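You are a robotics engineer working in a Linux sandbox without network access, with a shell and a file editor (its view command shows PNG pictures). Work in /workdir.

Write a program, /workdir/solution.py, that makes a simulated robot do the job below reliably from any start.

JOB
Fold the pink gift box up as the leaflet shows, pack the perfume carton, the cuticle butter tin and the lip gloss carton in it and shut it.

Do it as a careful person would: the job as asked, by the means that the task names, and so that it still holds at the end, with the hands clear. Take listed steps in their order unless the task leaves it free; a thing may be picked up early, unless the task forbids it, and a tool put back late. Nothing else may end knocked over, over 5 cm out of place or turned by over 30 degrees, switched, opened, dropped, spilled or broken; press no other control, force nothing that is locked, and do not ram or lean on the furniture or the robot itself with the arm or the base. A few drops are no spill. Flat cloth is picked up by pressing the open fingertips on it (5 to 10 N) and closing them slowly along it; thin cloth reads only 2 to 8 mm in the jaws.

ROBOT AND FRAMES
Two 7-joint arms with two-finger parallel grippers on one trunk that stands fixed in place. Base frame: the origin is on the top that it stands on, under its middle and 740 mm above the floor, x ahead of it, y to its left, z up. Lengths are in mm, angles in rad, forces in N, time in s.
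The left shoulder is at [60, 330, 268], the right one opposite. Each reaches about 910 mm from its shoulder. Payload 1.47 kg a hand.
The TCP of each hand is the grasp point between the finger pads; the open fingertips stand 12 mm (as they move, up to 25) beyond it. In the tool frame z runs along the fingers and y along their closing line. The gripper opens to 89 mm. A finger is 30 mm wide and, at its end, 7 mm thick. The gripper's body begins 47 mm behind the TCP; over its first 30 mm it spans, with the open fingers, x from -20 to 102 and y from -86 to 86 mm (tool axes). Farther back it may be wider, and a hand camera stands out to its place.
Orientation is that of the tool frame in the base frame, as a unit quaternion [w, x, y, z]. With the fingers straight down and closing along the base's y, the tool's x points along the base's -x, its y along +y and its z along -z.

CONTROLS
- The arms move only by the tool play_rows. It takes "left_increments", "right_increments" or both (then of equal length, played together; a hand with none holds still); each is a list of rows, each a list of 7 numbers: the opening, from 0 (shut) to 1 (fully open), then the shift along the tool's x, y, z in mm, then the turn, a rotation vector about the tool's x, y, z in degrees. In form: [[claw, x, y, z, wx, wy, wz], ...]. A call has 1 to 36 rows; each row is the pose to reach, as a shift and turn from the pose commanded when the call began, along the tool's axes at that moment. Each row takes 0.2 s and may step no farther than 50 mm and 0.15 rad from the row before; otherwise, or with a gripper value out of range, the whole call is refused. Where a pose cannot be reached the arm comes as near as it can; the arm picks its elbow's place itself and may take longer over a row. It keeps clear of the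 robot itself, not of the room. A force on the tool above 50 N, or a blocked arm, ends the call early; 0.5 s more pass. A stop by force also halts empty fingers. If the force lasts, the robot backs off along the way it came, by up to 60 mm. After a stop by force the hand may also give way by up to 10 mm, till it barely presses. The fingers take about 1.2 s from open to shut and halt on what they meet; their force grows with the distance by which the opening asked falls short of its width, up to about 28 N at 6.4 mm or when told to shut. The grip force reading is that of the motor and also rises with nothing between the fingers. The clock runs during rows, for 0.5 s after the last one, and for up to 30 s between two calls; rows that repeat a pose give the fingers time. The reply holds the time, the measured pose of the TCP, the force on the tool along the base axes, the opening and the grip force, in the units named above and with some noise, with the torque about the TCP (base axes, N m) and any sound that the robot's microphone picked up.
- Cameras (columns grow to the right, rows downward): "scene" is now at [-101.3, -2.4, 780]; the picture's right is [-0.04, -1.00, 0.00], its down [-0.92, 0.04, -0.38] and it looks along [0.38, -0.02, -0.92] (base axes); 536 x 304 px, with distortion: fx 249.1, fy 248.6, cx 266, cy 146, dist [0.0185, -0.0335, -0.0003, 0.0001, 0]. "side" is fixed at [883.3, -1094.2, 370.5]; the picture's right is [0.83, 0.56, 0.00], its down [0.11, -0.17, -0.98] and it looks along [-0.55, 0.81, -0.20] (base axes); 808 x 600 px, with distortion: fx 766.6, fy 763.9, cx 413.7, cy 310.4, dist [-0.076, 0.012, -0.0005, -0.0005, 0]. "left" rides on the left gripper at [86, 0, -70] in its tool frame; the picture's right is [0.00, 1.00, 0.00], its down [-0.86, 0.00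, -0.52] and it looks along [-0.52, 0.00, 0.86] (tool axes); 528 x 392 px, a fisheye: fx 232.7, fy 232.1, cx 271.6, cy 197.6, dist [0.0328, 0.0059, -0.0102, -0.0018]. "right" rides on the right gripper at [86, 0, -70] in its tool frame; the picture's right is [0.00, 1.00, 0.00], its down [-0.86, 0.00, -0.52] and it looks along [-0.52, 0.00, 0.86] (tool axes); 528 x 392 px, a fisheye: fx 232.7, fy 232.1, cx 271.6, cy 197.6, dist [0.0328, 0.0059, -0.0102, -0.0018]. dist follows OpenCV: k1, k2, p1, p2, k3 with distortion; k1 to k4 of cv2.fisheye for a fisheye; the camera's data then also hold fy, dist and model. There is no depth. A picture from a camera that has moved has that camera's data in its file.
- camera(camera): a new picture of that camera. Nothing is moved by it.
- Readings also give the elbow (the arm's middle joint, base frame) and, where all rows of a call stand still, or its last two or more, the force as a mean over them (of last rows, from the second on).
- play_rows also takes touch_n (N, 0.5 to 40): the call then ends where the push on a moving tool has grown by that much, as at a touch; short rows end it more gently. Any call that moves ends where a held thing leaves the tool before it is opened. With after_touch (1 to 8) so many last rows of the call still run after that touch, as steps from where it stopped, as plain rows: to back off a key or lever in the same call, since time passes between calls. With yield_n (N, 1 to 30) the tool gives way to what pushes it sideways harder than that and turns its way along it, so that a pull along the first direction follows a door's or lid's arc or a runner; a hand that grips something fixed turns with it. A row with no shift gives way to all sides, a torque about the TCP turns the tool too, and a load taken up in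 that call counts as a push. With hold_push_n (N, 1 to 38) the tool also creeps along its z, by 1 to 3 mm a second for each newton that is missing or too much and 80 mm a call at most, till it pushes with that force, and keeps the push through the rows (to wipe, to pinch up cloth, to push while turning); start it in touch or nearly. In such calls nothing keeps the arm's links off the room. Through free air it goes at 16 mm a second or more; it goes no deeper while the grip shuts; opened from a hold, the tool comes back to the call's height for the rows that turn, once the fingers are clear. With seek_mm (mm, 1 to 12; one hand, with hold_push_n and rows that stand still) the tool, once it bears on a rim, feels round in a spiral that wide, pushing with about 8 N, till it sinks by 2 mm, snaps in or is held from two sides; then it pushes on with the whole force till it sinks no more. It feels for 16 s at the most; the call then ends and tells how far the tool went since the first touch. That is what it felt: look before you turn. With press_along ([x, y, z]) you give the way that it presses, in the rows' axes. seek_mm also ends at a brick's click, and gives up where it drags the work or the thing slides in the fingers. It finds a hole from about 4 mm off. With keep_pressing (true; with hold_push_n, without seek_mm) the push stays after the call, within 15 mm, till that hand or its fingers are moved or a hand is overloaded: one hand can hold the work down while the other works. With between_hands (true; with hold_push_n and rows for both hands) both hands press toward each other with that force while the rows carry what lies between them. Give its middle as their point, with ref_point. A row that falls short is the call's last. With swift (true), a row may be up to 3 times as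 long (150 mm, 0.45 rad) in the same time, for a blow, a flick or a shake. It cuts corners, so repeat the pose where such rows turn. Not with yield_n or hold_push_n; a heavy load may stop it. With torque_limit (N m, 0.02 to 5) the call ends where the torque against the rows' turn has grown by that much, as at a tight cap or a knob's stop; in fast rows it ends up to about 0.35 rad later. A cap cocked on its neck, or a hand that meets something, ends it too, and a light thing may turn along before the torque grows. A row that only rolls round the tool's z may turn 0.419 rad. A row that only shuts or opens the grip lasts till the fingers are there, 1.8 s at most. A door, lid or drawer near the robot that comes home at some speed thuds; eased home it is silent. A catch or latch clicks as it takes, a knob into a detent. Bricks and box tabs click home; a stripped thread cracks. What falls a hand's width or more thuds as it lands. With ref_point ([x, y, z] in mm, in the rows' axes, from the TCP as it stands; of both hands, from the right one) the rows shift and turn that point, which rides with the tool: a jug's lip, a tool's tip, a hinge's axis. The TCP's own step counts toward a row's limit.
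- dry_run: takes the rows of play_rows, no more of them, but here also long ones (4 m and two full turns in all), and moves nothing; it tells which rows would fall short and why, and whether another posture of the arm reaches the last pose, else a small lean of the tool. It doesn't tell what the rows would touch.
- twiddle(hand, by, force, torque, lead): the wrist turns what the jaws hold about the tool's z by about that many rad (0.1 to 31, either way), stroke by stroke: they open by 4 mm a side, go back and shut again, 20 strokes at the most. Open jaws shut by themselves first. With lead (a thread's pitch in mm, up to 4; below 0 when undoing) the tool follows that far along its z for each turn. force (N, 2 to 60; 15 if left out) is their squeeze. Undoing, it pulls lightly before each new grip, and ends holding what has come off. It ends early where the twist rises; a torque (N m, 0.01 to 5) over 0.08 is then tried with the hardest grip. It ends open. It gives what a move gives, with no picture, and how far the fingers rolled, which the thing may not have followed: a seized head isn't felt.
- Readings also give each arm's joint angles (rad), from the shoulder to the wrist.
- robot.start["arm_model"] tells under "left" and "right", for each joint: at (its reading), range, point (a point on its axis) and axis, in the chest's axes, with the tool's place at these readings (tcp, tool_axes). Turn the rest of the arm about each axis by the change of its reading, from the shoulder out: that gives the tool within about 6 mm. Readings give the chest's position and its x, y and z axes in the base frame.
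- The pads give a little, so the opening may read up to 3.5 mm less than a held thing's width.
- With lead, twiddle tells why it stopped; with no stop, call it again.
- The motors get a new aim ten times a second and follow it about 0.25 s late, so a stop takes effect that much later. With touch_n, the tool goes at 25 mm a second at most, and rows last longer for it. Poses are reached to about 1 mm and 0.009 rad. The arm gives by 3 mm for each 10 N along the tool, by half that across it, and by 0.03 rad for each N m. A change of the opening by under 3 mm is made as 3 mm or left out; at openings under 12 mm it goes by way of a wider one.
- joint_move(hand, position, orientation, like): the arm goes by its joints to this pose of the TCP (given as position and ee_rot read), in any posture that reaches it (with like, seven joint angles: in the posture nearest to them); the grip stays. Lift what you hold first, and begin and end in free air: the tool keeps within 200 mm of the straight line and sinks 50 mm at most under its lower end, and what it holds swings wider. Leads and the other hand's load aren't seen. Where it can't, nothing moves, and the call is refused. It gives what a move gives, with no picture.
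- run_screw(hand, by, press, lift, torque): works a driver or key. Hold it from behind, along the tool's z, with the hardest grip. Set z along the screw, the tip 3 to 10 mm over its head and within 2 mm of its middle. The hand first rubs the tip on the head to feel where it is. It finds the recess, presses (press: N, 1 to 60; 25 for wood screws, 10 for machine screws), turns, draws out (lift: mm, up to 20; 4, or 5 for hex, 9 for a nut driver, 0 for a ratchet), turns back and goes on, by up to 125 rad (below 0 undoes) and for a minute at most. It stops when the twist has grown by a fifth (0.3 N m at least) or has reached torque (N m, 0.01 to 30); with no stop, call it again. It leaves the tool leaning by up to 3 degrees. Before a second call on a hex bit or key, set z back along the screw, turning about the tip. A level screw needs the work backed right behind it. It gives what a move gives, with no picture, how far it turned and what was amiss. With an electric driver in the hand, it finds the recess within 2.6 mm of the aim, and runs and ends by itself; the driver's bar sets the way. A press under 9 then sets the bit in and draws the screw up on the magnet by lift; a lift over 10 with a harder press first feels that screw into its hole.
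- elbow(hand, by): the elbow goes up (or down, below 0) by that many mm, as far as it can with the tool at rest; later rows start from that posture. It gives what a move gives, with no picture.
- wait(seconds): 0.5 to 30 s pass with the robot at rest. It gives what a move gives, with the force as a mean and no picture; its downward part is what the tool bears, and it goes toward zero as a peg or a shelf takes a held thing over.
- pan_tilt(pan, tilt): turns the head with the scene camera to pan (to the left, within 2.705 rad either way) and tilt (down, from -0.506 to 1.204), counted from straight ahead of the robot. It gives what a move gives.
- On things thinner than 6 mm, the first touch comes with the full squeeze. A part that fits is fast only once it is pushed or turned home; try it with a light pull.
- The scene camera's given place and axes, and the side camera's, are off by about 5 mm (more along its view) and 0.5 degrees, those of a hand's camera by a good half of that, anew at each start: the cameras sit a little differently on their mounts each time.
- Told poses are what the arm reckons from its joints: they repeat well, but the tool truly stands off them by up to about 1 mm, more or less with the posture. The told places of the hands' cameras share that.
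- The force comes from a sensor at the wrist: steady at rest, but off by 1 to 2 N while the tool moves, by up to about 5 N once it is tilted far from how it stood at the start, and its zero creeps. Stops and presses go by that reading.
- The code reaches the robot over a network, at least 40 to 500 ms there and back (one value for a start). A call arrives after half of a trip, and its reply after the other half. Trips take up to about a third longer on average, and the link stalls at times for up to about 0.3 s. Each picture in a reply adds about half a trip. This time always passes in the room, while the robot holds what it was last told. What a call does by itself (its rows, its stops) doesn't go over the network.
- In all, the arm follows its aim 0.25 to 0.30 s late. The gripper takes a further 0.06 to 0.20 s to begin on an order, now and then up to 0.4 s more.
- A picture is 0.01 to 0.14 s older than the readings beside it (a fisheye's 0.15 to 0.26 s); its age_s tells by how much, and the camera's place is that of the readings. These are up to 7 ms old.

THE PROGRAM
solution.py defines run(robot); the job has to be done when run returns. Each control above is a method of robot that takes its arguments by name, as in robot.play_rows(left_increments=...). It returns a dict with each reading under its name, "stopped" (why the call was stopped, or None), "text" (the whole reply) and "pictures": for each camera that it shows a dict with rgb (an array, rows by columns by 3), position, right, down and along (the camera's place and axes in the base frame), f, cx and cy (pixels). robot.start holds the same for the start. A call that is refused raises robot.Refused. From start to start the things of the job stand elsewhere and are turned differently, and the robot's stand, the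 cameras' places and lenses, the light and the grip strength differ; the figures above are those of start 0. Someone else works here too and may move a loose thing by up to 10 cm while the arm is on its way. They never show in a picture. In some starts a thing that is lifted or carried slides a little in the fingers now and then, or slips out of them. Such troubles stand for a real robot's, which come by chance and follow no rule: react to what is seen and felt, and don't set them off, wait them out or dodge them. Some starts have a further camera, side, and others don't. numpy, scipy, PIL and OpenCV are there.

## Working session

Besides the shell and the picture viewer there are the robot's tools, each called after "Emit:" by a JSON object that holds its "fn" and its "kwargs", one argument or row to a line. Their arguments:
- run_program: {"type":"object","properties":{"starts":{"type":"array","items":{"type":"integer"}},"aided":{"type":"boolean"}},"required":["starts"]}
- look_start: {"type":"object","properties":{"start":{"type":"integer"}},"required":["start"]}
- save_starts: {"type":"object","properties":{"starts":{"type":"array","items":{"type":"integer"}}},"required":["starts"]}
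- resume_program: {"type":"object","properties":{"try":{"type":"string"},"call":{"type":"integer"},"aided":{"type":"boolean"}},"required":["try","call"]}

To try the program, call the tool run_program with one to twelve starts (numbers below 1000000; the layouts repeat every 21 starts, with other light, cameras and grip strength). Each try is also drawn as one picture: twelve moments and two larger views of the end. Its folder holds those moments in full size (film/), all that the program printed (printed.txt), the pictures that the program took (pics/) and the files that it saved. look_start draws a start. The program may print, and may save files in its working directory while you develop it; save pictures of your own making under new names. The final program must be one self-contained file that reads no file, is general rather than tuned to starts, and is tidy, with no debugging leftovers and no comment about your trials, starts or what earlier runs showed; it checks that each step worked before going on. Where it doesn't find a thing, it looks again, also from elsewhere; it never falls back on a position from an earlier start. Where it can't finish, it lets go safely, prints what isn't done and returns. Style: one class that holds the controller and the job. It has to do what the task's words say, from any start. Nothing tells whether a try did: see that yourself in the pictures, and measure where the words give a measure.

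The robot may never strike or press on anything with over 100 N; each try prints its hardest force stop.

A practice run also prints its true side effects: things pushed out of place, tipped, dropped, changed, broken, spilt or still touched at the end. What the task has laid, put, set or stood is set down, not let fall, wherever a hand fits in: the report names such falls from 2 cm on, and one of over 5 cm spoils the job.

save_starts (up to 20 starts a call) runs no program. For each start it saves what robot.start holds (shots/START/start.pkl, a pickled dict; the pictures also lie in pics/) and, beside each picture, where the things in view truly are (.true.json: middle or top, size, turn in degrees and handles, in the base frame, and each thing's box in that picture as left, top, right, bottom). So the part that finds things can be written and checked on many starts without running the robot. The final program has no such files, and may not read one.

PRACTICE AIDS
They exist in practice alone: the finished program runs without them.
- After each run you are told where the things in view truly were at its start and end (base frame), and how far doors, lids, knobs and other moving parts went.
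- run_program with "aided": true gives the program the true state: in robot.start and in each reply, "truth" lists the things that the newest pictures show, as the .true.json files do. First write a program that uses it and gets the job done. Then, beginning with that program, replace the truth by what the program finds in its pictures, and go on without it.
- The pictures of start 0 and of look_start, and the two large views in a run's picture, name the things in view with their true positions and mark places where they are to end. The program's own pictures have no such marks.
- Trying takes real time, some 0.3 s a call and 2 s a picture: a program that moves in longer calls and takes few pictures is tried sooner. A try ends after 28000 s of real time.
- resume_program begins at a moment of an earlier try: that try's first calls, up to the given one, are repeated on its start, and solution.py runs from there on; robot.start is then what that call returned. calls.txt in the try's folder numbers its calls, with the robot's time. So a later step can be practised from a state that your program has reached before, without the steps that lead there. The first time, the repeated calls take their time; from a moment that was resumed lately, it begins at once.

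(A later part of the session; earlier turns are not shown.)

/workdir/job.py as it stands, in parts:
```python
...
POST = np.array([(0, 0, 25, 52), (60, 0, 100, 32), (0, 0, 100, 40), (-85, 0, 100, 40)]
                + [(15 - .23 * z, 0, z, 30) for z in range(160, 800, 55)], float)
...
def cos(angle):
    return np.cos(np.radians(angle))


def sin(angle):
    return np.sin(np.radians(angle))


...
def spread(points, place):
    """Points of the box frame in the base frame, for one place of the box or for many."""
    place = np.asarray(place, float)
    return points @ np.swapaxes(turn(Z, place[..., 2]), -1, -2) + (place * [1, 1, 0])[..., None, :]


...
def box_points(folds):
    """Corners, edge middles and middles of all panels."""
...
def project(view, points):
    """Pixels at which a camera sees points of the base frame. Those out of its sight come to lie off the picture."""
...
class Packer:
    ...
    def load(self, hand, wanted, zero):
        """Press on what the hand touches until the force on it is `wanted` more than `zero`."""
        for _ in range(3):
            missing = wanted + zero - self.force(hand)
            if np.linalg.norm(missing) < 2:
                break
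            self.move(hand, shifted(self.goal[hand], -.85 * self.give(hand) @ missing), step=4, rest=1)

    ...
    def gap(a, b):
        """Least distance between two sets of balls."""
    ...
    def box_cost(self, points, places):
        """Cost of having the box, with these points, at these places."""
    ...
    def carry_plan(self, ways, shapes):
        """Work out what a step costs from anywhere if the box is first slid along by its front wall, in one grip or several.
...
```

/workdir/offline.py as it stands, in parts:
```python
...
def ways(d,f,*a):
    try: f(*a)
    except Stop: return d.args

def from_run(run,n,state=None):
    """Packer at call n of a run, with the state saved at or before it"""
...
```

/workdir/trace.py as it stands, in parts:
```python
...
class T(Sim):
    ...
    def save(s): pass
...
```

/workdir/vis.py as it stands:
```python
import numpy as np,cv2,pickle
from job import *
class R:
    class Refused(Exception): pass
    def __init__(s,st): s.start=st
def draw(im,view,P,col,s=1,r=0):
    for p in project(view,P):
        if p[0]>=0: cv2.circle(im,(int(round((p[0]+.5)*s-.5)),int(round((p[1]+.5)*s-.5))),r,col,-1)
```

```bash
cd /workdir && cat src/a_bb_vision.py
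```

```text
def ramp(value, low, high):
    return np.clip((value - low) / (high - low), 0, 1)


def blur(image, width):
    return cv2.GaussianBlur(image, (0, 0), width)


def colours(rgb):
    """Maps that are about 1 where a picture shows a thing's colour, and about 0 round it.

    Tints are measured from those of the wood and of the grey things in the same picture, whatever the light.
    """
    r, g, b = channels = np.moveaxis(np.log(blur(rgb.astype(np.float32), .7) + 4), -1, 0)
    contrast = np.sqrt(np.square(np.gradient(channels, axis=(1, 2))).sum((0, 1)))
    pink, yellow = .92 * r - 1.3 * g + .38 * b, .38 * r + .54 * g - .92 * b
    bright = g > min(3.7, np.median(g))
    wooden = bright & (yellow > np.percentile(yellow[bright], 82))
    pink, light = pink - np.median(pink[wooden]), g - np.median(g[wooden])
    yellow = yellow - np.percentile(yellow[bright & (abs(pink) < .07)], 8)
    lit, plain = ramp(light, -1.9, -1.5), ramp(abs(pink), .16, .08)
    maps = {
        'lit': lit,
        'edge': contrast / (contrast + .1),
        'pink': pink / .25 * lit,
        'wood': ramp(yellow + 2.5 * np.minimum(pink, 0), .08, .2) * plain * lit,
        'grey': 1 - yellow / .25,
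        'table': np.maximum(np.clip(yellow / max(np.median(yellow[wooden]), .25), 0, 1) * plain, ramp(pink, .1, .18)) * lit,
        'perfume carton': ramp(light, -.4, .15) * ramp(yellow, 0, .07) * ramp(yellow, .31, .22) * plain,
        'cuticle butter tin': ramp(-pink, .1, .4),
        'lip gloss carton': np.minimum(ramp(-yellow - pink / 4, 0, .09), ramp(pink, .03, .17)),
    }
    return {name: image.astype(np.float32) for name, image in maps.items()}


def project(view, points):
    """Pixels at which a camera sees points of the base frame. Those out of its sight come to lie off the picture."""
    x, y, z = np.moveaxis((points - view['position']) @ view['axes'], -1, 0)
    aside, k = np.hypot(x, y) + 1e-9, view['dist']
    angle = np.arctan2(aside, z)
    if view['model'] == 'fisheye':
        radius = angle * np.polyval([k[3], k[2], k[1], k[0], 1], angle ** 2)
    else:
        radius = np.tan(np.minimum(angle, 1))
        radius = radius * np.polyval([k[4], k[1], k[0], 1], radius ** 2)
    pixels = np.stack([view['cx'] + view['f'] * radius * x / aside, view['cy'] + view['fy'] * radius * y / aside], -1)
    return np.where((angle < (1.04 if view['model'] == 'fisheye' else .92))[..., None], pixels, -9)


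def sample(image, pixels):
    """Values of an image at a table of pixels; zero off the picture."""
    return cv2.remap(image, pixels.astype(np.float32), None, cv2.INTER_LINEAR)


def rectangle(length, width, corner=0.):
    """Outline of a rectangle with round corners."""
    return [(np.sign(cos(quarter)) * (length / 2 - corner) + corner * cos(quarter + by),
             np.sign(sin(quarter)) * (width / 2 - corner) + corner * sin(quarter + by))
            for quarter in (45, 135, 225, 315) for by in ((-45, -22.5, 0, 22.5, 45) if corner else (0,))]


def grid(xs, ys, z=0.):
    return np.array([(x, y, z) for x in xs for y in ys], float)


def solid(outlines, thickness, spacing):
    """Plates with these outlines: points along their rims, the way out at each, and the plate that each is on."""
    rims = []
    for plate, outline in enumerate(outlines):
        corners = np.c_[outline, np.full(len(outline), thickness / 2)]
        for start, end in zip(corners, np.roll(corners, -1, 0)):
            out = unit(cross(end - start, Z))
            count = round(np.linalg.norm(end - start) / spacing)
            rims += [(start + (end - start) * (k + .5) / count, out * np.sign(out @ (start - corners.mean(0))), plate)
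                     for k in range(count)]
    return Solid(thickness, *map(np.array, zip(*rims)))


def rim(shape, frames):
    R, t = frames
    return np.einsum('nij,nj->ni', R[shape.plates], shape.points) + t[shape.plates]


def covers(shape, frames, eye, rays, length=np.inf):
    """Which rays from `eye` meet a shape within so many times their length."""
    met = np.zeros(len(rays), bool)
    for plate, (R, t) in enumerate(zip(*frames)):
        start, ways = (eye - t) @ R, rays @ R + 1e-9
        far = (shape.thickness / 2 - start[2]) / ways[:, 2]
        own = shape.plates == plate
        beyond = (start + ways * far[:, None]) @ shape.outs[own].T - dot(shape.points[own], shape.outs[own])
        met |= (far > 0) & (far < length) & (beyond.max(1) < .5)
    return met


def contour(shape, frames, eye):
    """The outline of a shape's faces as seen from `eye`: which rim points are on it, where, and the way across it."""
    R, middle = frames[0][shape.plates], rim(shape, frames)
    out, up, rays = np.einsum('nij,nj->ni', R, shape.outs), R[:, :, 2], unit(middle - eye)
    facing = dot(rays, up)
    below = (facing > 0) != (dot(rays, out) < 0) * (shape.thickness > CARD)
    points = middle + up * np.where(below, -.5, .5)[:, None] * shape.thickness
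    across = unit(cross(rays, cross(up, out)))
    across *= np.sign(dot(across, out))[:, None]
    on = abs(facing) > .12
    for far in (3, 8):
        on &= ~covers(shape, frames, eye, points + far * across - eye)
    return on, points[on], across[on]


def hidden(eye, points, balls):
    """Which points lie behind one of the balls."""
    rays, centres = points - eye, balls[:, :3] - eye
    along = unit(rays) @ centres.T
    return ((dot(centres, centres) - along ** 2 < balls[:, 3] ** 2) & (along > 0)
            & (along < np.linalg.norm(rays, axis=1)[:, None])).any(1)


def framed(view, column, row):
    """Which pixels lie well within a camera's picture, and not where its own gripper may show."""
    aside = abs(column - view['cx'])
    last = view['cy'] * 2 - 12 if view['name'] == 'scene' else np.where(aside > 175, 320, 222)
    return (row > 10) & (row < last) & (aside < view['cx'] - 20)


def in_sight(view, points):
    """Which points are in a camera's picture and not behind the robot."""
    return framed(view, *project(view, points).T) & ~hidden(view['position'], points, view['balls'])


def find_edges(view, colour, points, across, span):
    """By how many pixels the edge of a colour lies out across an expected outline, and how clear it is."""
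    steps, rows = np.arange(-span - 8, span + 9), np.arange(len(points))
    pixel = np.linalg.norm(points - view['position'], axis=1)[:, None, None] / view['f']
    pixels = project(view, points[:, None] + across[:, None] * pixel * steps[:, None])
    values, lit = (sample(view['maps'][name], pixels) for name in (colour, 'lit'))

    def mean(profile, first, last):
        return np.mean([profile[:, 8 + k:9 + k + 2 * span] for k in range(first, last + 1)], 0)
    within, without = mean(values, -4, -2), mean(values, 2, 4)
    slope = np.minimum(mean(values, -2, -1), 1.2) - mean(values, 1, 2)
    clear = np.minimum(np.minimum(within, 1) - without, 1) * (mean(lit, 4, 8) > .8) * (mean(lit, -7, -3) > .8)
    best = (clear + .5 * slope - .25 * (steps[8:-8] / span) ** 2).argmax(1)
    share = (mean(values, -2, 2) - mean(values, 3, 4)) / np.maximum(mean(values, -4, -3) - mean(values, 3, 4), .2)
    return steps[best + 8] + np.clip(5 * share[rows, best] - 2.5, -1.5, 1.5), ramp(clear[rows, best], .25, .5)


def search(views, marks, centre, distance, yaws, cell):
    """Place within `distance` of `centre` at which a thing's marks agree best with the pictures, and how well.

    Each set of marks has points of the thing, a function that scores a picture's colours from -1 to 1, and a weight.
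    """
    cells = int(distance / cell)
    margin = int(max(np.linalg.norm(points[:, :2], axis=1).max() for points, *_ in marks) / cell) + 2
    line = np.arange(-cells - margin, cells + margin + 1) * cell
    plane = np.stack(np.meshgrid(line + centre[0], line + centre[1], 0., indexing='ij'), -1)[:, :, 0]
    totals = np.zeros((len(yaws), 2 * cells + 1, 2 * cells + 1), np.float32)
    for points, score, weight in marks:
        levels = np.round(points[:, 2] / cell) * cell
        images = [score(view['maps']) for view in views]
        for level in np.unique(levels):
            chosen = points[levels == level]
            seen = np.array([sample(image, project(view, plane + Z * chosen[:, 2].mean())) for view, image in zip(views, images)])
            mean = seen.sum(0) / np.maximum(np.minimum(2 * abs(seen), 1).sum(0), 1) * weight / len(points)
            for total, yaw in zip(totals, yaws):
                for i, j in np.round(spread(chosen, (0, 0, yaw))[:, :2] / cell).astype(int) + margin:
                    total += mean[i:i + 2 * cells + 1, j:j + 2 * cells + 1]
    k, i, j = np.unravel_index(totals.argmax(), totals.shape)
    return np.array([centre[0] + (i - cells) * cell, centre[1] + (j - cells) * cell, yaws[k]], float), totals.max()


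def box_frames(state):
    """Turns and shifts of all panels, for a state made of the box's place and its crease angles."""
    frames = panel_frames(dict(zip(CREASES, state[3:])))
    return (turn(Z, state[2]) @ np.array([frames[name][0] for name in PANELS]),
            spread(np.array([frames[name][1] for name in PANELS]), state[:3]))


def lying(height=0., slope=0.):
    """Function that gives the frame of a single plate for its place."""
    return lambda place: ((turn(Z, place[2]) @ turn(X, slope))[None], np.array([[place[0], place[1], height]]))


def present_shape(present):
    """The top of a present, and the function that gives its frame."""
    outline = rectangle(present.length, present.width, present.width / 2 * (present.length == present.width))
    return solid([outline], 0, 4), lying(4 + present.height)


BLANK = solid([outline for *_, outline in PANELS.values()], CARD, 9)
```

```bash
cd /workdir && grep -n 'fe+' runs/079_start55/full.txt | head -8 | cut -c1-220; awk -F'[# ]' '$2>=105 && $2<=186' runs/079_start55/full.txt | grep -v ' view ' | cut -c1-200 | sed 's/\[[0-9]*\/[0-9]*\]//'; echo; for s in 42 44 45 47 50 51 52 54 58; do grep -h 'look' runs/079_start$s/full.txt | grep -o 'fe[+-]=-[0-9]*[+-][0-9]*' | sort -u | tr '\n' ' '; echo; done
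```

```text
37:#101 [291/32] pushed | front=140 fe-=-10 fe+=-10 | l[ 1. -4. 10.] r[ 1.  4. 25.] [160. -38. 145.]
38:#108 [321/33] square right [ 1.2 -0.9  0.   2.6  0.2  1.4  0. ] [1.107, -0.831, 0.157, 2.634, 0.119, 1.337, 0.145] | front=83 fe+=-1 fe-=-1 | l[-0.  0.  0.] r[-0.  0.  0.] [160. -40. 145.]
41:#113 [333/37] look 2 0.90 [160. -40. 145.] err u-1.3 v-1.0 y+0.2 front=83+0 fe+=-1+0 fe-=-1-1
67:#170 [494/67]  view right 0.88 0.88 141 err u-0.9 v+0.4 y+0.3 fe+=-32+31
68:#170 [494/67]* look 1 0.88 [ 179.  -61. -135.] err u-0.9 v+0.4 y+0.3 fe+=-32+31
70:#172 [500/68]  confirm left 0.68 71 err u-1.9 v-0.4 y-0.1 fe+=-32+31
74:#187 [575/69]  view left 0.92 0.92 146 err u-0.5 v+1.4 y+0.3 fe+=-32+31
76:#191 [583/71]  view right 0.83 0.83 294 err u-0.9 v+0.7 y+0.1 fe+=-32+31 w+=0-4 w-=0-4
#108  square right [ 1.2 -0.9  0.   2.6  0.2  1.4  0. ] [1.107, -0.831, 0.157, 2.634, 0.119, 1.337, 0.145] | front=83 fe+=-1 fe-=-1 | l[-0.  0.  0.] r[-0.  0.  0.] [160. -40. 145.]
#113  look 2 0.90 [160. -40. 145.] err u-1.3 v-1.0 y+0.2 front=83+0 fe+=-1+0 fe-=-1-1
#113  STEP bend the tuck flap
#113  76.8 right [161.6 -40.  145.2] (45, array([-1., -0., -0.]), -15)
#113  carry 2.6 [ 180. -160.  -15.]
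#115  square right [ 0.3 -0.7  0.   2.  -0.2  1.8  0.3] [0.314, -0.607, -0.192, 1.988, -0.106, 1.754, 0.138] |  | l[1. 0. 1.] r[-0.  0. -0.] [160. -40. 145.]
#116 * PRINT Trying again to bend the tuck flap: the right arm cannot make room
#119  look 1 0.91 [160. -40. 145.] err u-1.6 v-0.9 y+0.3 
#119  STEP bend the tuck flap
#119  81.1 right [161.8 -40.2 145.3] (45, array([-1., -0., -0.]), -15)
#119  carry 2.6 [160.  40. 195.]
#123  square right [ 1.1 -0.2  0.   2.6  0.2  0.7  1.5] [0.965, -0.19, 0.103, 2.63, 0.024, 0.7, 1.656] |  | l[-0.  0.  0.] r[-0.  0.  0.] [160. -40. 145.]
#125   confirm right 0.83 66 err u-1.5 v-0.4 y+0.3 
#136  look 1 0.77 [ 159.   41. -165.] err u-1.2 v-0.1 y+0.3 
#136  2.2 right [160.1  41.4 195.3] (-45, array([1., 0., 0.]), -15)
#136  carry 2.4 [160.  40. 195.]
#139   confirm left 0.63 42 err u-2.7 v+0.9 y+0.7 
#156  look 2 0.73 [ 159.   49. -166.] err u-1.9 v-0.8 y+0.5 tuck=25-1
#156  STEP fold the back wall up
#156  21.7 right [160.6  50.2 194.5] (-1, 0, 155)
#156  carry 0.6 [180. -60. 225.]
#159  square right [ 1.3  0.2  0.   2.2 -0.1  0.8  1.1] [1.196, 0.147, 0.089, 2.238, -0.017, 0.757, 1.045] |  | l[0. 0. 0.] r[ 0.  0. -0.] [ 159.   49. -166.]
#161   confirm right 0.79 63 err u-2.0 v+0.0 y+1.1 
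#170 * look 1 0.88 [ 179.  -61. -135.] err u-0.9 v+0.4 y+0.3 fe+=-32+31
#170  0.0 right [179.9 -60.6 225.3] (-1, 0, 155)
#172   confirm left 0.68 71 err u-1.9 v-0.4 y-0.1 fe+=-32+31
#177  square right [-0.   0.1  0.   2.4  0.4  1.   0.5] [0.077, 0.061, -0.087, 2.426, 0.365, 1.009, 0.52] | tuck=25 | l[ 4. -0. 23.] r[-0. -0. -1.] [ 179.  -61. -135.]
#178  up | t-=-1 tuck=34 i-=1 lid=11 back=98 | l[ 2. -1. 23.] r[-0.  0.  1.] [ 179.  -61. -135.]
#181  over | lid=13 be-=-3 back=138 tuck=26 | l[ 2. -1. 23.] r[-0. -0.  6.] [ 179.  -61. -135.]

fe+=-1-1 fe-=-1-0 
fe+=-1-1 fe-=-1-1 
fe+=-1-0 fe-=-1-2 
fe+=-1-0 fe-=-1-0 
fe+=-1+0 fe-=-1-0 
fe+=-1-0 fe-=-1+0 
fe+=-1+1 fe-=-1-0 
fe+=-1-0 fe-=-1+0 
fe+=-1+0 fe-=-1+0 
```

```bash
cd /workdir && cat src/c_plan.py
```

```text
    # ---- Planning

    @staticmethod
    def posture(hand, pose):
        """Balls (x, y, z, radius) round an arm with its elbow up, the wrist's roll, and how strained it is."""
        p, R, shoulder = pose.p, pose.R, SHOULDER[hand]
        along = R[..., 2]
        hub = p - along * WRIST_BACK
        level = unit(cross(along, cross(Z, hub - shoulder)))
        aside = level
        for _ in range(8):
            wrist = hub - aside * WRIST_ASIDE
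            distance = np.linalg.norm(wrist - shoulder, axis=-1, keepdims=True)
            line = (wrist - shoulder) / distance
            left = unit(cross(Z, line))
            ahead = np.clip((distance ** 2 + UPPER_ARM ** 2 - FOREARM ** 2) / (2 * distance), -UPPER_ARM, UPPER_ARM)
            elbow = shoulder + line * ahead + cross(line, left) * np.sqrt(UPPER_ARM ** 2 - ahead ** 2)
            fore = unit(wrist - elbow)
            bend = fore - along * dot(fore, along)[..., None]
            aside = unit(aside + unit(bend + .12 * level) * np.sign(dot(bend, level) + .12)[..., None])
        pivot, upper = cross(aside, along), unit(elbow - shoulder)
        roll = np.degrees(np.arctan2(dot(cross(aside, R[..., 0]), -along), dot(aside, R[..., 0])))
        distance = distance[..., 0]
        strain = (shortfall(-distance, -600, 25) + shortfall(distance, 190, 20) + shortfall(-abs(roll), -140, 12)
                  + shortfall(dot(pivot, left), .6, .25) + shortfall(dot(bend, level), .3, .25)
                  + shortfall(np.linalg.norm((wrist - shoulder)[..., :2], axis=-1), 150, 25)
                  + shortfall(-abs(heading(line)), -135, 15) + shortfall(p[..., 0], 120, 110))
        half = pose.o / 2
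        tool = [(0, s * y, z, r) for s in (1, -1) for y, z, r in
                ((half + 4, 10, 16), (half + 6, -16, 19), (28 + .7 * half, -52, 25), (17, -82, 38), (17, -125, 40))]
        tool = np.array(tool + [(-42, 0, -101, 26), (92, 0, -82, 26), (55, 0, -125, 18),
                                (0, 0, -170, 44), (0, 0, -212, 45), (0, 0, -250, 45)], float)
        outside, inside = np.sign(shoulder[1]) * left, -np.sign(shoulder[1]) * pivot
        forward = dot(elbow - shoulder, cross(left, Z))[..., None] - 52
        sway = np.maximum(.15 * forward, -.35 * forward)  # The elbow may be off its plane by so much.
        links = [(wrist, 46), ((wrist + hub) / 2, 44), (wrist + 60 * inside, 42), (wrist - 70 * fore + 55 * inside, 40)]
        links += [(elbow + fore * d, 48) for d in (80, 145, 210, 280)]
        links += [(elbow, 65), (elbow + (80 + sway) * outside, 45), (elbow + (65 + sway) * outside + 70 * fore, 45)]
        links += [(shoulder + upper * d, 55) for d in (110, 175, 240)]
        links += [(shoulder - 80 * outside, 50), (shoulder - 65 * outside + 80 * upper, 46)]
        links += [(0 * p + shoulder - Z * d, 58) for d in (0, 70, 140, 210)]
        centres = np.concatenate([p[..., None, :] + tool[:, :3] @ np.swapaxes(R, -1, -2),
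                                  np.stack([centre for centre, _ in links], -2)], -2)
        radii = np.r_[tool[:, 3], [radius for _, radius in links]]
        return np.concatenate([centres, np.broadcast_to(radii[:, None], centres.shape[:-1] + (1,))], -1), roll, strain

    def arm(self, hand):
        return self.posture(hand, self.measured(hand))[0]

    @staticmethod
    def gap(a, b):
        """Least distance between two sets of balls."""
        a, b = np.float32(a), np.float32(b)
        apart = -2 * b[..., :3] @ np.swapaxes(a[..., :3], -1, -2)
        apart += dot(a[..., :3], a[..., :3])[..., None, :] + 1
        apart += dot(b[..., :3], b[..., :3])[..., None]
        np.sqrt(apart, out=apart)
        apart -= b[..., 3:]
        return (apart.min(-2) - a[..., 3]).min(-1).astype(float)

    def arm_gap(self, a, b):
        """Least distance between two arms, but for that between the two grippers."""
        return np.minimum(self.gap(a[..., 13:, :], b), self.gap(a, b[..., 13:, :]))

    @staticmethod
    def local(points, place):
        """Points of the base frame in the frame of a thing at (x, y, yaw)."""
        return (points - [place[0], place[1], 0]) @ turn(Z, place[2])

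    def off_edges(self, points):
        return (np.array(TABLE) / 2 - abs(self.local(points, self.table)[..., :2])).min(-1)

    def off_walls(self, points):
        """How far points are from the table's back and ends, where walls stand."""
        q, (length, depth) = self.local(points, self.table), TABLE
        return np.minimum(length / 2 - abs(q[..., 0]), depth / 2 - q[..., 1])

    def off_leaflet(self, points):
        width, depth, height = LEAFLET
        q = self.local(points, self.leaflet)
        slope = unit([0, depth, height])
        up = np.clip(q @ slope, 0, np.hypot(depth, height))
        nearest = np.clip(q[..., :1], -width / 2, width / 2) * X + up[..., None] * slope
        under = (q @ cross(X, slope) < 0) & (q[..., 1] < depth + 60)
        return np.where(under, abs(q[..., 0]) - width / 2, np.linalg.norm(q - nearest, axis=-1))

    def off_tray(self, points):
        beyond = abs(self.local(points, self.tray)) - [TRAY[0] / 2, TRAY[1] / 2, 24]
        return np.linalg.norm(np.maximum(beyond, 0), axis=-1) + np.minimum(beyond[..., :2].max(-1), 0) * (
            beyond[..., 2] < 0)

    def clearances(self, hand, balls):
        """Room round an arm: to the walls, the leaflet, the post, its own foot, the other arm's foot and the tray."""
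        centres, radii = balls[..., :-4, :3], balls[..., :-4, 3]
        return np.stack([(self.off_walls(centres) - radii).min(-1) - self.caution,
                         (self.off_leaflet(centres) - radii)[..., :-3].min(-1) - self.caution,
                         self.gap(balls[..., :-4, :], POST), self.gap(balls[..., :16, :], balls[..., -7:, :]),
                         self.gap(balls[..., :20, :], COLUMN[OTHER[hand]]),
                         (self.off_tray(centres[..., :16, :]) - radii[..., :16]).min(-1)], -1)

    def arm_cost(self, hand, pose, tray=True):
        """Cost of the strain on an arm and of its nearness to the room, and the balls round it."""
        balls, _, strain = self.posture(hand, pose)
        return strain + crowding(self.clearances(hand, balls)[..., :5 + tray]), balls

    def box_cost(self, points, places):
        """Cost of having the box, with these points, at these places."""
        world, feet = spread(points, places), np.vstack([grid((-75, 75), (-40, 40)), points.mean(0) + Y * 20])
        standing = world[..., points[:, 2] > 8, :]
        cost = (shortfall(self.off_edges(spread(feet, places)).min(-1), 22, 8)
                + shortfall(self.off_walls(world).min(-1), 15, 10)
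                + shortfall(self.off_leaflet(world).min(-1), 25, 12) + shortfall(self.off_tray(world).min(-1), 22, 10))
        if standing.size:
            balls = np.concatenate([standing, 0 * standing[..., :1]], -1)
            cost = cost + shortfall(self.gap(balls, np.vstack([POST[:7], COLUMN['left'][:3], COLUMN['right'][:3]])), 15, 15)
        return cost

    def card(self, radius, places=None):
        """Balls along all edges and creases of the box, where it is or at some other places."""
        if places is None:
            points = rim(BLANK, box_frames(self.box_state()))[::2]
        else:
            points = spread(box_points(self.folds), places).reshape(-1, 3)
        return np.c_[points, np.full(len(points), radius)]

    @staticmethod
    def stack(poses):
        return Pose(np.array([pose.p for pose in poses]), np.array([pose.R for pose in poses]),
                    max(pose.o for pose in poses))

    def route(self, hand, target, other=None, rounds=7):
        """The safest way found that rises, swings round the arm's own axis and comes down, and its cost.

        A way has six stations, each a radius, bearing, height, roll and tilt. The best of some plain ways are varied
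        at random for a number of rounds. `other` is the pose of the other hand, if that counts as being in the way.
        """
        start, axis, ends = self.goal[hand], SHOULDER[hand] * [1, 1, 0], []
        joint = np.degrees(self.reading[hand + '_joint angles'][6]) * (1 if hand == 'left' else -1)
        for pose, wound in ((start, joint), (target, self.posture(hand, target)[1])):
            tilt = unit(cross(-Z, pose.R[:, 2])) * np.degrees(np.arccos(np.clip(-pose.R[2, 2], -1, 1)))
            bearing = heading(pose.p - axis)
            roll = heading(Rotation.from_rotvec(-np.radians(tilt)).apply(pose.R[:, 0])) - bearing
            ends.append([np.linalg.norm((pose.p - axis)[:2]), bearing, pose.p[2], wound + wrap(roll - wound), *tilt[:2]])
        blend = np.array([np.interp(range(25), (0, 4, 8, 16, 20, 24), station) for station in np.eye(6)]).T
        card = self.card(30 if self.picked else 5)
        other = other and self.posture(OTHER[hand], other)[0]

        def poses_along(ways):
            out, bearing, z, roll, *tilt = np.moveaxis(blend @ ways, -1, 0)
            lean = Rotation.from_rotvec(np.radians(np.stack([*tilt, 0 * z], -1)).reshape(-1, 3)).as_matrix()
            return Pose(axis + np.stack([out * cos(bearing), out * sin(bearing), z], -1),
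                        lean.reshape(*z.shape, 3, 3) @ turn(Z, bearing + roll) @ aim(X), max(start.o, target.o))

        def costs_of(ways):
            poses = poses_along(ways)
            balls, _, strain = self.posture(hand, poses)
            room = [self.clearances(hand, balls), (balls[..., :16, 2] - balls[..., :16, 3]).min(-1),
                    self.gap(balls[..., :24, :], card)]
            room += [] if other is None else [self.gap(balls[..., :13, :], other[:13]), self.arm_gap(balls, other)]
            room, steps = np.dstack(room), np.linalg.norm(np.diff(poses.p, axis=1), axis=-1)
            # Near the ends, no more room is asked for than there is.
            enough = np.minimum(*(room[:, [k]] + .12 * np.linalg.norm(poses.p - poses.p[:, [k]], axis=-1)[..., None] for k in (0, -1)))
            strain -= np.maximum(*(strain[:, [k]] * np.linspace(1 + k, -k, len(blend)) for k in (0, -1)))
            cost = np.maximum(strain, 0) + crowding(room, enough) + (shortfall(self.off_edges(poses.p), 50, 40) if self.picked else 0)
            return cost.max(1) + cost.mean(1) + steps.sum(1) / 5000 + np.square(np.diff(ways[..., 3:], axis=1) / 300).sum((1, 2))
        ways = np.tile(ends[0] + np.outer((0, 0, .25, .75, 1, 1), np.subtract(ends[1], ends[0])), (28, 1, 1))
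        for way, (height, radius) in zip(ways, itertools.product((0, 140, 220, 290, 360, -110, -190), (0, 220, 320, 440))):
            way[1:5, 2] = np.maximum(way[1:5, 2], height) if height >= 0 else -height
            way[2:4, 0] = radius or way[2:4, 0]
        costs, chance = costs_of(ways), np.random.default_rng(0)
        for size in np.geomspace(1, .3, rounds):
            if costs.min() < 1:
                break
            best = np.argsort(costs)[:4]
            trials = np.repeat(ways[best], 10, 0)
            trials[:, 1:5] += size * chance.normal(0, (90, 18, 90, 35, 14, 14), (40, 4, 6)) * (chance.random((40, 4, 6)) < .3)
            ways, costs = np.vstack([ways[best], trials]), np.r_[costs[best], costs_of(trials)]
        way = poses_along(ways[costs.argmin()])
        return [Pose(way.p[k], way.R[k], target.o if k > 4 or hand in self.busy else start.o) for k in range(2, 25, 2)], costs.min()

    def stand_aside(self, hand, needed, wanted, shun=None):
        """Park a hand clear of the room, of the box and of the balls `needed`, if it can also of those `wanted`, and off a spot."""
        spots = [Pose(SHOULDER[hand] * [1, 1, 0] + [out * cos(bearing), out * sin(bearing), z],
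                      aim((cos(bearing), sin(bearing))), self.goal[hand].o)
                 for bearing in range(-105, 106, 15) for out in (280, 350, 420, 490, 560) for z in (220, 290, 360, 430)]
        spots.append(self.goal[hand])
        cost, balls = self.arm_cost(hand, self.stack(spots))
        cost[-1] = 0
        gaps = np.array([[self.gap(arm, thing) for thing in things] for things in [(needed, wanted, self.card(0))] for arm in balls])
        cost = (2 * cost + shortfall(gaps, (90, 90, 110), (28, 55, 60)).sum(1)
                + np.linalg.norm(self.stack(spots).p - self.goal[hand].p, axis=-1) / 2000)
        if shun is not None:
            cost = cost + shortfall(np.linalg.norm(self.stack(spots).p - shun, axis=-1), 250, 100)
        best, bar = None, cost[-1] - .3
        for k in sorted(np.argsort(cost[:-1])[:14:2], key=lambda k: cost[k] + self.route(hand, spots[k], None, 0)[1] / 2)[:4]:
            if cost[k] + .7 < bar:
                route, danger = self.route(hand, spots[k], self.measured(OTHER[hand]), 5)
                if danger < 6 and danger + cost[k] < bar:
                    best, bar = (route, danger), danger + cost[k]
        if best:
            self.fly(hand, *best)

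    def rate(self, ways, shapes, places, limit=np.inf):
        """Cost of a step with the box at each of these places, up to a limit, and the way and hand that work best.

        A way has the poses of the hand that works and of the one that holds (or None), in the box frame. `shapes`
        are crease angles that the box goes through.
        """
        if len(places) > 4000:
            parts = [self.rate(ways, shapes, part, limit) for part in np.array_split(places, 2)]
            return np.r_[parts[0][0], parts[1][0]], parts[0][1] + parts[1][1]
        base = self.box_cost(np.vstack([box_points({**self.folds, **shape}) for shape in ({}, *shapes)]), places)
        base += 3 * nearness(places, self.shunned, 45, 20)
        options = list(itertools.product(ways, HANDS))
        costs, choices = np.full(len(places), float(limit)), np.zeros(len(places), int)
        for number, (way, hand) in enumerate(options):
            cost, work = base + way.get('extra', {}).get(hand, 0), way['work']
            jobs = [(OTHER[hand], pose) for pose in (backed(way['hold'], 75), way['hold'])] if way.get('hold') else []
            jobs += [(hand, work[k]) for k in sorted(set(np.linspace(0, len(work) - 1, 6).round().astype(int)))]
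            jobs += [(hand, backed(work[0], 30)), (hand, backed(work[-1], 60))]
            low = [tip for _, pose in jobs for tip in [pose.p + pose.R[:, 2] * reach(pose.o)] if tip[2] < 7]
            if low:
                cost += shortfall(self.off_edges(spread(np.array(low), places)).min(-1), 15, 8)
            alive, worst, holder = np.arange(len(places)), np.zeros(len(places)), None
            for mover, pose in jobs:
                live = (cost + worst)[alive] < costs[alive]
                alive, holder = alive[live], None if holder is None else holder[live]
                extra, balls = self.arm_cost(mover, placed(pose, places[alive]))
                if mover != hand:
                    holder = balls
                    cost[alive] += .6 * extra
                    continue
                if holder is not None:
                    extra += risk(self.arm_gap(balls, holder) - 22, 20)
                worst[alive] = np.maximum(worst[alive], extra)
            alive = alive[(cost + worst)[alive] < costs[alive]]
            costs[alive], choices[alive] = (cost + worst)[alive], number
        return costs, [options[number] for number in choices]

    def stroke_cost(self, hand, poses):
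        wound = abs(np.diff(self.posture(hand, poses)[1])).max() > 150
        return self.arm_cost(hand, poses)[0].max() + 50 * wound

    def dangers(self):
        """Cost of having the box, as it is now, at each of the planner's places."""
        points = box_points(self.folds)
        return np.minimum(np.hstack([self.box_cost(points, part) for part in np.array_split(PLACES, 12)]), CEILING)

    def wall_grips(self):
        """The grips on the front wall, each with its hand, and what they cost with the box at each of the planner's places."""
        grips = [(hand, tip_at((u, -54, 34), aim(camera), 34.)) for hand in HANDS for u in (-45, 45) for camera in (X, -X)]
        costs = np.full((len(grips), len(PLACES)), 4 * CEILING, np.float32)
        for part in np.array_split(np.flatnonzero(self.off_edges(PLACES * [1, 1, 0]) > 45), 12):
            for cost, (hand, grip) in zip(costs, grips):
                cost[part] = np.maximum(*(self.arm_cost(hand, placed(pose, PLACES[part]))[0] for pose in (grip, backed(grip, 50))))
        return grips, costs

    def carry_plan(self, ways, shapes):
        """Work out what a step costs from anywhere if the box is first slid along by its front wall, in one grip or several.

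        Returns a function that gives the next slide, if the cost from there on is under a limit.
        """
        (grips, strains), dangers = self.wall_grips, self.dangers()
        arrived, free = np.full(len(PLACES), 2 * CEILING), (dangers < CEILING) & (strains.min(0) < CEILING)
        arrived[free] = self.rate(ways, shapes, PLACES[free], 2 * CEILING)[0]
        toll = np.pad(((strains + dangers) / 6 + 50 * ~free).reshape(-1, *LATTICE, 24), [(0, 0), (1, 1), (1, 1), (0, 0)], constant_values=50)
        arrived = np.pad(arrived.reshape(*LATTICE, 24), [(1, 1), (1, 1), (0, 0)], constant_values=50)
        steps = np.indices((3, 3, 3)).reshape(3, -1).T - 1
        lengths = np.linalg.norm(steps * [.03, .03, .06], axis=1) + ~steps.any(1)
        ahead = arrived + 3 * toll
        for _ in range(70):
            stay = np.minimum(arrived, .8 + (ahead + 3 * toll).min(0)) + 3 * toll
            ahead = np.minimum(stay, toll + grey_erosion(ahead, structure=-lengths.reshape(1, 3, 3, 3), mode='wrap'))

        def next_slide(limit):
            cell = np.round((self.place - PLACES[0]) / STEPS).astype(int) + [1, 1, 0]
            cells = [cell + step for step in steps]
            options = [(ahead[(k, *cell % arrived.shape)] + self.stroke_cost(hand, placed(grip, np.array([self.place, near]))) / 2
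                        + self.balked[hand] + 2 * self.balked[k], k, n)
                       for k, (hand, grip) in enumerate(grips) for n, cell in enumerate(cells)
                       for near in [(cell - [1, 1, 0]) * STEPS + PLACES[0]]]
            cost, k, n = min(options)
            path = [cells[n]]
            while ahead[(k, *path[-1] % arrived.shape)] < stay[(k, *path[-1] % arrived.shape)] - 1e-4 and len(path) < 70:
                path.append(path[-1] + steps[np.argmin(ahead[(k, *((path[-1] + steps) % arrived.shape).T)] + lengths)])
            path = np.vstack([self.place, (np.array(path) - [1, 1, 0]) * STEPS + PLACES[0]])
            path[1:-1] = (path[:-2] + path[1:-1] + path[2:]) / 3
            self.note('plan', 'carry', float(cost), path[-1])
            return functools.partial(self.carry, k, path) if cost < limit else None
        return next_slide

    def slide_plan(self, ways, shapes):
        """Work out what a step costs from anywhere if the flat blank is first dragged and twisted stroke by stroke.

        Returns a function that gives the next stroke, if the cost from there on is under a limit.
        """
        def read(table, places):
            table = table.reshape(*LATTICE, -1)
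            at = (places - PLACES[0]) / STEPS
            return map_coordinates(np.dstack([table, table[..., :1]]), [at[..., 0], at[..., 1], at[..., 2] % table.shape[2]],
                                   order=1, cval=CEILING)

        def efforts(places, spots, shift, twist, danger):
            stops = np.array([slid(places, spots[0], shift * part, twist * part) for part in (0, 1 / 3, 2 / 3, 1)])
            hold = [read(table, spread(spots, stops[[0, -1]])).max(0).min(-1) for table in holds]
            return stops[-1], .15 + danger(stops[1:]).max(0) * .6 + np.minimum(*hold) / 2
        points, floor, holds, visited = box_points(self.folds), PLACES[PLACES[:, 2] == 0], [], []
        for hand in HANDS:
            outward = turn(Z, heading(floor - SHOULDER[hand]) + np.array([[-50], [0], [50]])) @ aim(X)
            cost = self.arm_cost(hand, Pose(floor + 0 * outward[..., 0] + Z * 15, outward, OPEN))[0].mean(0)
            holds.append(np.minimum(cost + shortfall(self.off_edges(floor), 65, 15), CEILING))
        dangers = self.dangers()
        ahead, free = self.rate(ways, shapes, PLACES, 5)[0], dangers < CEILING
        ahead[ahead == 5] = CEILING
        strokes = [(DRAG_SPOTS, size * np.array([cos(a), sin(a), 0]), 0)
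                   for size in (20, 55, 100) for a in np.arange(0, 360, 45 if size < 30 else 22.5)]
        strokes += [(spot[None], np.zeros(3), twist) for spot in TWIST_SPOTS for twist in (-45, -30, -15, 15, 30, 45)]
        links = [efforts(PLACES[free], *stroke, functools.partial(read, dangers)) for stroke in strokes]
        for ends, cost in links * 7:
            ahead[free] = np.minimum(ahead[free], cost + read(ahead, ends))
        strokes += [(DRAG_SPOTS, shift, 0) for shift in grid(*[np.arange(-35, 36, 10)] * 2)]
        strokes += [(spot[None], np.zeros(3), twist) for spot in TWIST_SPOTS for twist in (-37, -22, -8, 8, 22, 37)]

        def next_stroke(limit):
            visited.append(self.place)
            ends, costs = map(np.array, zip(*(efforts(self.place, *stroke, functools.partial(self.box_cost, points))
                                              for stroke in strokes)))
            costs += np.minimum(read(ahead, ends), self.rate(ways, shapes, ends, CEILING)[0])
            costs += .4 * nearness(ends, visited, 22, 8)
            self.note('plan', 'slide', float(costs.min()), self.place)
            return functools.partial(self.drag, *strokes[costs.argmin()]) if costs.min() < limit else None
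        return next_stroke
```

```bash
cd /workdir && export OMP_NUM_THREADS=1 && cat offline.py sim.py | head -150
```

```text
import pickle,numpy as np
from job import *
from vis import R
ENV=pickle.load(open('/workdir/v/env.pkl','rb'))
class Stop(Exception): pass
class Off(Packer):
    def note(s,*a): pass
    def prepare(s,ways,shapes=(),**o): s.args=(ways,shapes,o); raise Stop
def make(k):
    d=Off(R(pickle.load(open(f'/workdir/shots/{k}/start.pkl','rb'))))
    for n,v in ENV[k].items(): setattr(d,n,v[0] if n=='table' else v)
    return d
def ways(d,f,*a):
    try: f(*a)
    except Stop: return d.args

def from_run(run,n,state=None):
    """Packer at call n of a run, with the state saved at or before it"""
    import glob
    k=int(run.split('start')[1].split('_')[0].strip('/'))%21
    d=Off(R(pickle.load(open(f'/workdir/shots/{min(k,19)}/start.pkl','rb'))))
    f=state or [x for x in sorted(glob.glob(run+'/at*.pkl')) if int(x[-8:-4])<=n][-1]
    for a,v in pickle.load(open(f,'rb')).items(): setattr(d,a,v[0] if a=='table' and isinstance(v,tuple) else v)
    L=[x for x in pickle.load(open(run+'/log.pkl','rb'))[:n] if 'left_position' in x]
    d.reading=L[-1]; d.goal={h:d.measured(h) for h in HANDS}
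    return d
"""kinematic dry run of the whole job: python sim.py k [k..]  -> v/sim/k.txt, states v/sim/k_NNNN.pkl"""
import sys,time,json,os,traceback
from offline import *
import job
from kin import Arm
np.set_printoptions(precision=0,suppress=True,linewidth=200)
os.makedirs('/workdir/v/sim',exist_ok=True)
class Fake:
    class Refused(Exception): pass
    def __init__(s,st):
        s.start=st; s.arm={h:Arm(st,h) for h in HANDS}; s.q={h:np.array(st[h+'_joint angles']) for h in HANDS}; s.o={h:OPEN for h in HANDS}; s.t=0; s.watch=None
        s.cmd={h:s.arm[h].fk(s.q[h])[:2] for h in HANDS}
    def reply(s,text=''):
        r=dict(text=text,stopped=None,t=s.t)
        for h in HANDS:
            p,R,P,A=s.arm[h].fk(s.q[h]); x,y,z,w=Rotation.from_matrix(R).as_quat()
            r.update({h+'_position':p,h+'_ee_rot':[w,x,y,z],h+'_opening':s.o[h],h+'_gripper_force':20*(s.o[h]<1),h+'_wrist_force':np.zeros(3),h+'_joint angles':s.q[h].tolist()})
        return r
    def play_rows(s,left_increments=None,right_increments=None,**o):
        h,rows=('left',left_increments) if left_increments else ('right',right_increments); p0,R0=s.cmd[h]; text=''
        for k,r in enumerate(rows):
            p,R=p0+R0@r[1:4],R0@Rotation.from_rotvec(np.radians(r[4:])).as_matrix(); s.o[h]=r[0]*OPEN
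            s.q[h],e=s.arm[h].ik(p,R,s.q[h],it=6); s.cmd[h]=(p,R); s.t+=.2
            if k%2==0 or k==len(rows)-1: s.watch(h)
            if e>4: text='out of reach'; s.cmd[h]=s.arm[h].fk(s.q[h])[:2]; break
        s.t+=.8; return s.reply(text)
    def wait(s,seconds): s.t+=seconds; return s.reply()
    def joint_move(s,hand,position,orientation,like):
        s.q[hand],e=s.arm[hand].ik(*s.cmd[hand],like,rest=lambda q:np.array(like)-q); s.t+=2; return s.reply()
def caller():
    f=sys._getframe(2); return f.f_code.co_name
class Sim(Packer):
    def __init__(s,k,seed=0):
        st=pickle.load(open(f'/workdir/shots/{k}/start.pkl','rb')); s.k=k; s.n=0; s.out=open(f'/workdir/v/sim/{k}.txt','w'); s.t0=time.process_time()
        super().__init__(Fake(st)); s.robot.watch=s.watch; s.reading=s.robot.reply(); s.goal={h:s.measured(h) for h in HANDS}; s.rng=np.random.default_rng(seed); s.worst={}; s.flip=0
        T=json.load(open(f'/workdir/shots/{k}/pics/000_scene.true.json'))['things']
        for c in HANDS: T+=json.load(open(f'/workdir/shots/{k}/pics/000_{c}.true.json'))['things']
        s.items={t['name']:(0,np.r_[t['centre'][:2],t['yaw']]) for t in T if t['name'] in PRESENTS}
    def say(s,*a): print(f'#{s.n} [{s.robot.t:.0f}/{time.process_time()-s.t0:.0f}]',*a,file=s.out,flush=True)
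    def call(s,c,**a): s.n+=1; return super().call(c,**a)
    def true_balls(s,h):
        p,R,P,A=s.robot.arm[h].fk(s.robot.q[h]); b=s.posture(h,Pose(p,R,s.robot.o[h]))[0]; sh,el,wr=SHOULDER[h],P[3],P[4]; hub=p-R[:,2]*WRIST_BACK
        sg=1 if h=='left' else -1; fore,up=unit(wr-el),unit(el-sh); left=np.array([-np.sin(s.robot.q[h][0]),np.cos(s.robot.q[h][0]),0]); left=unit(job.cross(Z,wr-sh))
        o4,o2,i6=[sg*a*np.sign(a@left) for a in (A[3],A[1],-A[5])]; i6=-abs(1)*sg*A[5]*np.sign(A[5]@left)
        b[16:32+1,:3]=[wr,(wr+hub)/2,wr+60*i6,wr-70*fore+55*i6,*[el+fore*d for d in (80,145,210,280)],el,el+80*o4,el+65*o4+70*fore,*[sh+up*d for d in (110,175,240)],sh-80*o2,sh-65*o2+80*up,sh][:17]
        return b
    def watch(s,h):
        b=s.true_balls(h); c=s.clearances(h,b); g=s.gap(b[13:],o:=s.true_balls(OTHER[h])); g=min(g,s.gap(b,o[13:]))
        for n,v,lim in zip(('wall','leaf','post','own','arm'),(*c[:4],g),(0,5,0,22,30)):
            if v<lim and v<s.worst.get(h[0]+n,(999,))[0]: s.worst[h[0]+n]=(int(v),s.n,*[round(float(s.robot.q[x][2]),1) for x in HANDS])
    def note(s,*a):
        if a[0]=='step':
            if s.worst: s.say('WORST',s.worst)
            s.worst={}; s.say('STEP',a[1]); s.save()
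        elif a[0]=='plan' and (a[1]!='route' or a[3]>2.5): s.say(*[round(float(x),1) if isinstance(x,(float,np.floating)) else x for x in a[1:]])
    KEEP='place folds table leaflet tray goal n doubts presents hints packing_sides busy locked creased clicks caution picked items reading shunned mount_doubt'.split()
    def save(s): pickle.dump({**{k:getattr(s,k) for k in s.KEEP},'robot':{k:getattr(s.robot,k) for k in ('q','o','cmd','t')}},open(f'/workdir/v/sim/{s.k}_{s.n:04d}.pkl','wb'))
    def load_state(s,n):
        D=pickle.load(open(f'/workdir/v/sim/{s.k}_{n:04d}.pkl','rb')); s.robot.__dict__.update(D.pop('robot')); s.__dict__.update(D)
    def view(s,camera,picture=None):
        if picture: return super().view(camera,picture)
        s.n+=1; s.robot.t+=.5; balls=s.blinds(camera,{h:s.arm(h) for h in HANDS})
        if camera=='scene': return super().view(camera,s.robot.start['pictures']['scene'])
        L,P=s.lenses[camera],s.measured(camera); ax=P.R@L['axes']; eye=P.p+P.R@L['position']
        return {**L,'position':eye,'told':eye,'axes':ax,'right':ax[:,0],'down':ax[:,1],'along':ax[:,2],'balls':balls}
    def scan_creases(s,views,state,*a): return state
    def fit(s,views,shape,frames,colour,state,doubt,expected=None):
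        known=np.linalg.inv(block_diag(np.diag(np.square(doubt)),s.mount_doubt)); now,sl=frames(state),s.slopes(shape,frames,state); n=0
        for v in views:
            *_,rates,pixel=s.sight_lines(v,shape,now,sl); known=known+rates.T*(.6/np.hypot(pixel*EDGE_NOISE,MODEL_NOISE)**2)@rates; n+=len(pixel)
        return Fit(state,s.mounts,np.linalg.inv(known),.8,.8,n)
    def survey(s):
        for n,v in ENV[s.k].items(): setattr(s,n,v[0] if n=='table' else v)
        for j,n in enumerate(PRESENTS): s.items.setdefault(n,(0,np.r_[spread(np.array([[(j-1)*75,0,0]]),s.tray)[0,:2],s.tray[2]+90]))
        s.look(calibrate=True)
    def where(s,name):
        inside,p=s.items[name]; return np.r_[spread(p[None]*[1,1,0],s.place)[0,:2],p[2]+s.place[2]] if inside else p
    def sight(s,name,view,centre,distance):
        p=s.where(name); ok=np.linalg.norm((p-centre)[:2])<distance and in_sight(view,np.array([[*p[:2],22]]))[0]
        if ok and s.items[name][0]: ok=not covers(BLANK,box_frames(s.box_state()),view['position'],np.array([[*p[:2],22]])-view['position'],.98)[0]
        if ok: s.presents[name]=p
        return ok
    def pack(s,name):
        super().pack(name); u,v=PRESENTS[name].way[-1][:2]; s.items[name]=(1,np.array([u*s.packing_sides[0],v,90.]))
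    def drag(s,spots,shift,twist):
        before=s.place; super().drag(spots,shift,twist); s.place=s.place+(s.place-before)*s.rng.uniform(-.25,.15)+s.rng.normal(0,(2,2,1))
    def move(s,hand,*poses,**o):
        if 'touch_n' in o and sys._getframe(1).f_code.co_name in('touch','pick_up','set_down'):
            g=s.goal[hand]; e=poses[0] if len(poses)>1 else g._replace(p=g.p+(poses[-1].p-g.p)*.5); super().move(hand,e); return 'touch'
        return super().move(hand,*poses,**o)
    def load(s,*a): s.n+=1
    def force(s,hand): s.flip+=10; return np.array([0,0,s.flip])
    def lift_edge(s,*a): super().lift_edge(*a); return True
    def measured(s,hand):
        P=super().measured(hand); c=sys._getframe(1).f_code.co_name
        return P._replace(o={'square_walls':3,'roll_side':9.3,'check_grip':30,'set_down':30}.get(c,P.o))
    def press(s,hand,force): super().press(hand,force); s.clicks+=2
    def shut_lid(s): super().shut_lid(); s.folds['lid']=75
    def press_lid(s): super().press_lid()
def simulate(k):
    os.system(f'rm -f /workdir/v/sim/{k}_*.pkl'); d=Sim(k); job.print=lambda *a:d.say('PRINT',*a)
    try: d.work()
    except Exception: d.say('CRASH',traceback.format_exc()[-900:])
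    d.say('END',d.worst)
if __name__=='__main__':
    for k in sys.argv[1:]: simulate(int(k))
```

```bash
cd /workdir && export OMP_NUM_THREADS=1 && cat > t3.py <<'E'
from offline import *
np.set_printoptions(precision=0,suppress=True,linewidth=200)
d=from_run('runs/079_start55',156); d.shunned=[]; d.balked=Counter()
w,sh,_=ways(d,d.fold_back); mv=d.carry_plan(w,sh)(50); k,path=mv.args
pts=box_points(d.folds); st=pts[pts[:,2]>8]
for p in path:
    b=np.c_[spread(st,p),np.zeros(len(st))]; print(p,'%.0f %.0f %.1f'%(d.gap(b,POST[:1]),d.gap(b,POST[1:7]),d.box_cost(pts,p[None])[0]))
print(st)
E
python t3.py
```

```text
[161.  50. 194.] 20 52 2.1
[180.  37. 195.] 13 45 0.0
[193.  20. 200.] -1 22 1.2
[200.   0. 205.] -2 9 1.2
[200. -20. 210.] 13 16 0.0
[193. -40. 215.] 34 28 0.0
[180. -60. 225.] 60 54 0.0
[[-139.  -58.   25.]
 [-139.  -61.   45.]
 [-120.  -62.   60.]
 [-116.  -59.   35.]
 [-105.  -61.   60.]
 [ -90.  -58.   33.]
 [ -90.  -61.   60.]
 [ -90.  -61.   64.]
 [ -82.  247.   12.]
 [ -82.  273.   23.]
 [   0.  -58.   33.]
 [   0.  -61.   64.]
 [   0.  247.   12.]
 [   0.  273.   23.]
 [  90.  -58.   33.]
 [  90.  -61.   60.]
 [  90.  -61.   64.]
 [  82.  247.   12.]
 [  82.  273.   23.]
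 [ 116.  -58.   35.]
 [ 105.  -61.   60.]
 [ 120.  -61.   60.]
 [ 139.  -57.   25.]
 [ 139.  -60.   45.]]
```

```bash
cd /workdir && export OMP_NUM_THREADS=1 && cat > t4.py <<'E'
from offline import *
import glob,json
from PIL import Image
from vis import draw
# pictures that show the foot well
best=[]
for f in glob.glob('runs/079_start55/pics/*.json')+glob.glob('runs/079_start42/pics/*.json'):
    if 'true' in f: continue
    j=json.load(open(f)); 
    v={**j,'position':np.array(j['position']),'axes':np.column_stack([j[k] for k in('right','down','along')])}
    if 'side' in f or 'scene' in f: continue
    px=project(v,np.array([[0,0,20.]]))[0]
    if 80<px[0]<450 and 50<px[1]<230: best.append((np.linalg.norm(v['position']),f,v,px))
best.sort(key=lambda x:x[0]); ims=[]
for d,f,v,px in best[:12:2]:
    a=cv2.resize(np.array(Image.open(f[:-5]+'.png').convert('RGB')),None,fx=2,fy=2,interpolation=cv2.INTER_CUBIC)
    c=np.array([(50*cos(t),50*sin(t),z) for t in range(0,360,10) for z in (0,45)]); draw(a,v,c,(0,255,0),2,1)
    x,y=np.clip(int(px[0]*2)-200,0,1056-400),np.clip(int(px[1]*2)-200,0,784-360); ims.append(a[y:y+360,x:x+400]); print(f,v['position'])
Image.fromarray(np.vstack([np.hstack(ims[:3]),np.hstack(ims[3:6])])).save('v/t.png')
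E
python t4.py
```

```text
runs/079_start42/pics/722_right.json [109.  -16.  269.3]
runs/079_start55/pics/135_right.json [166.2 -15.  320. ]
runs/079_start55/pics/621_left.json [283.2  30.3 270.1]
runs/079_start55/pics/226_right.json [257.4 -37.8 320.7]
runs/079_start55/pics/145_left.json [ 278.4 -169.4  270.5]
runs/079_start42/pics/112_left.json [ 338.5 -140.   271.1]
```

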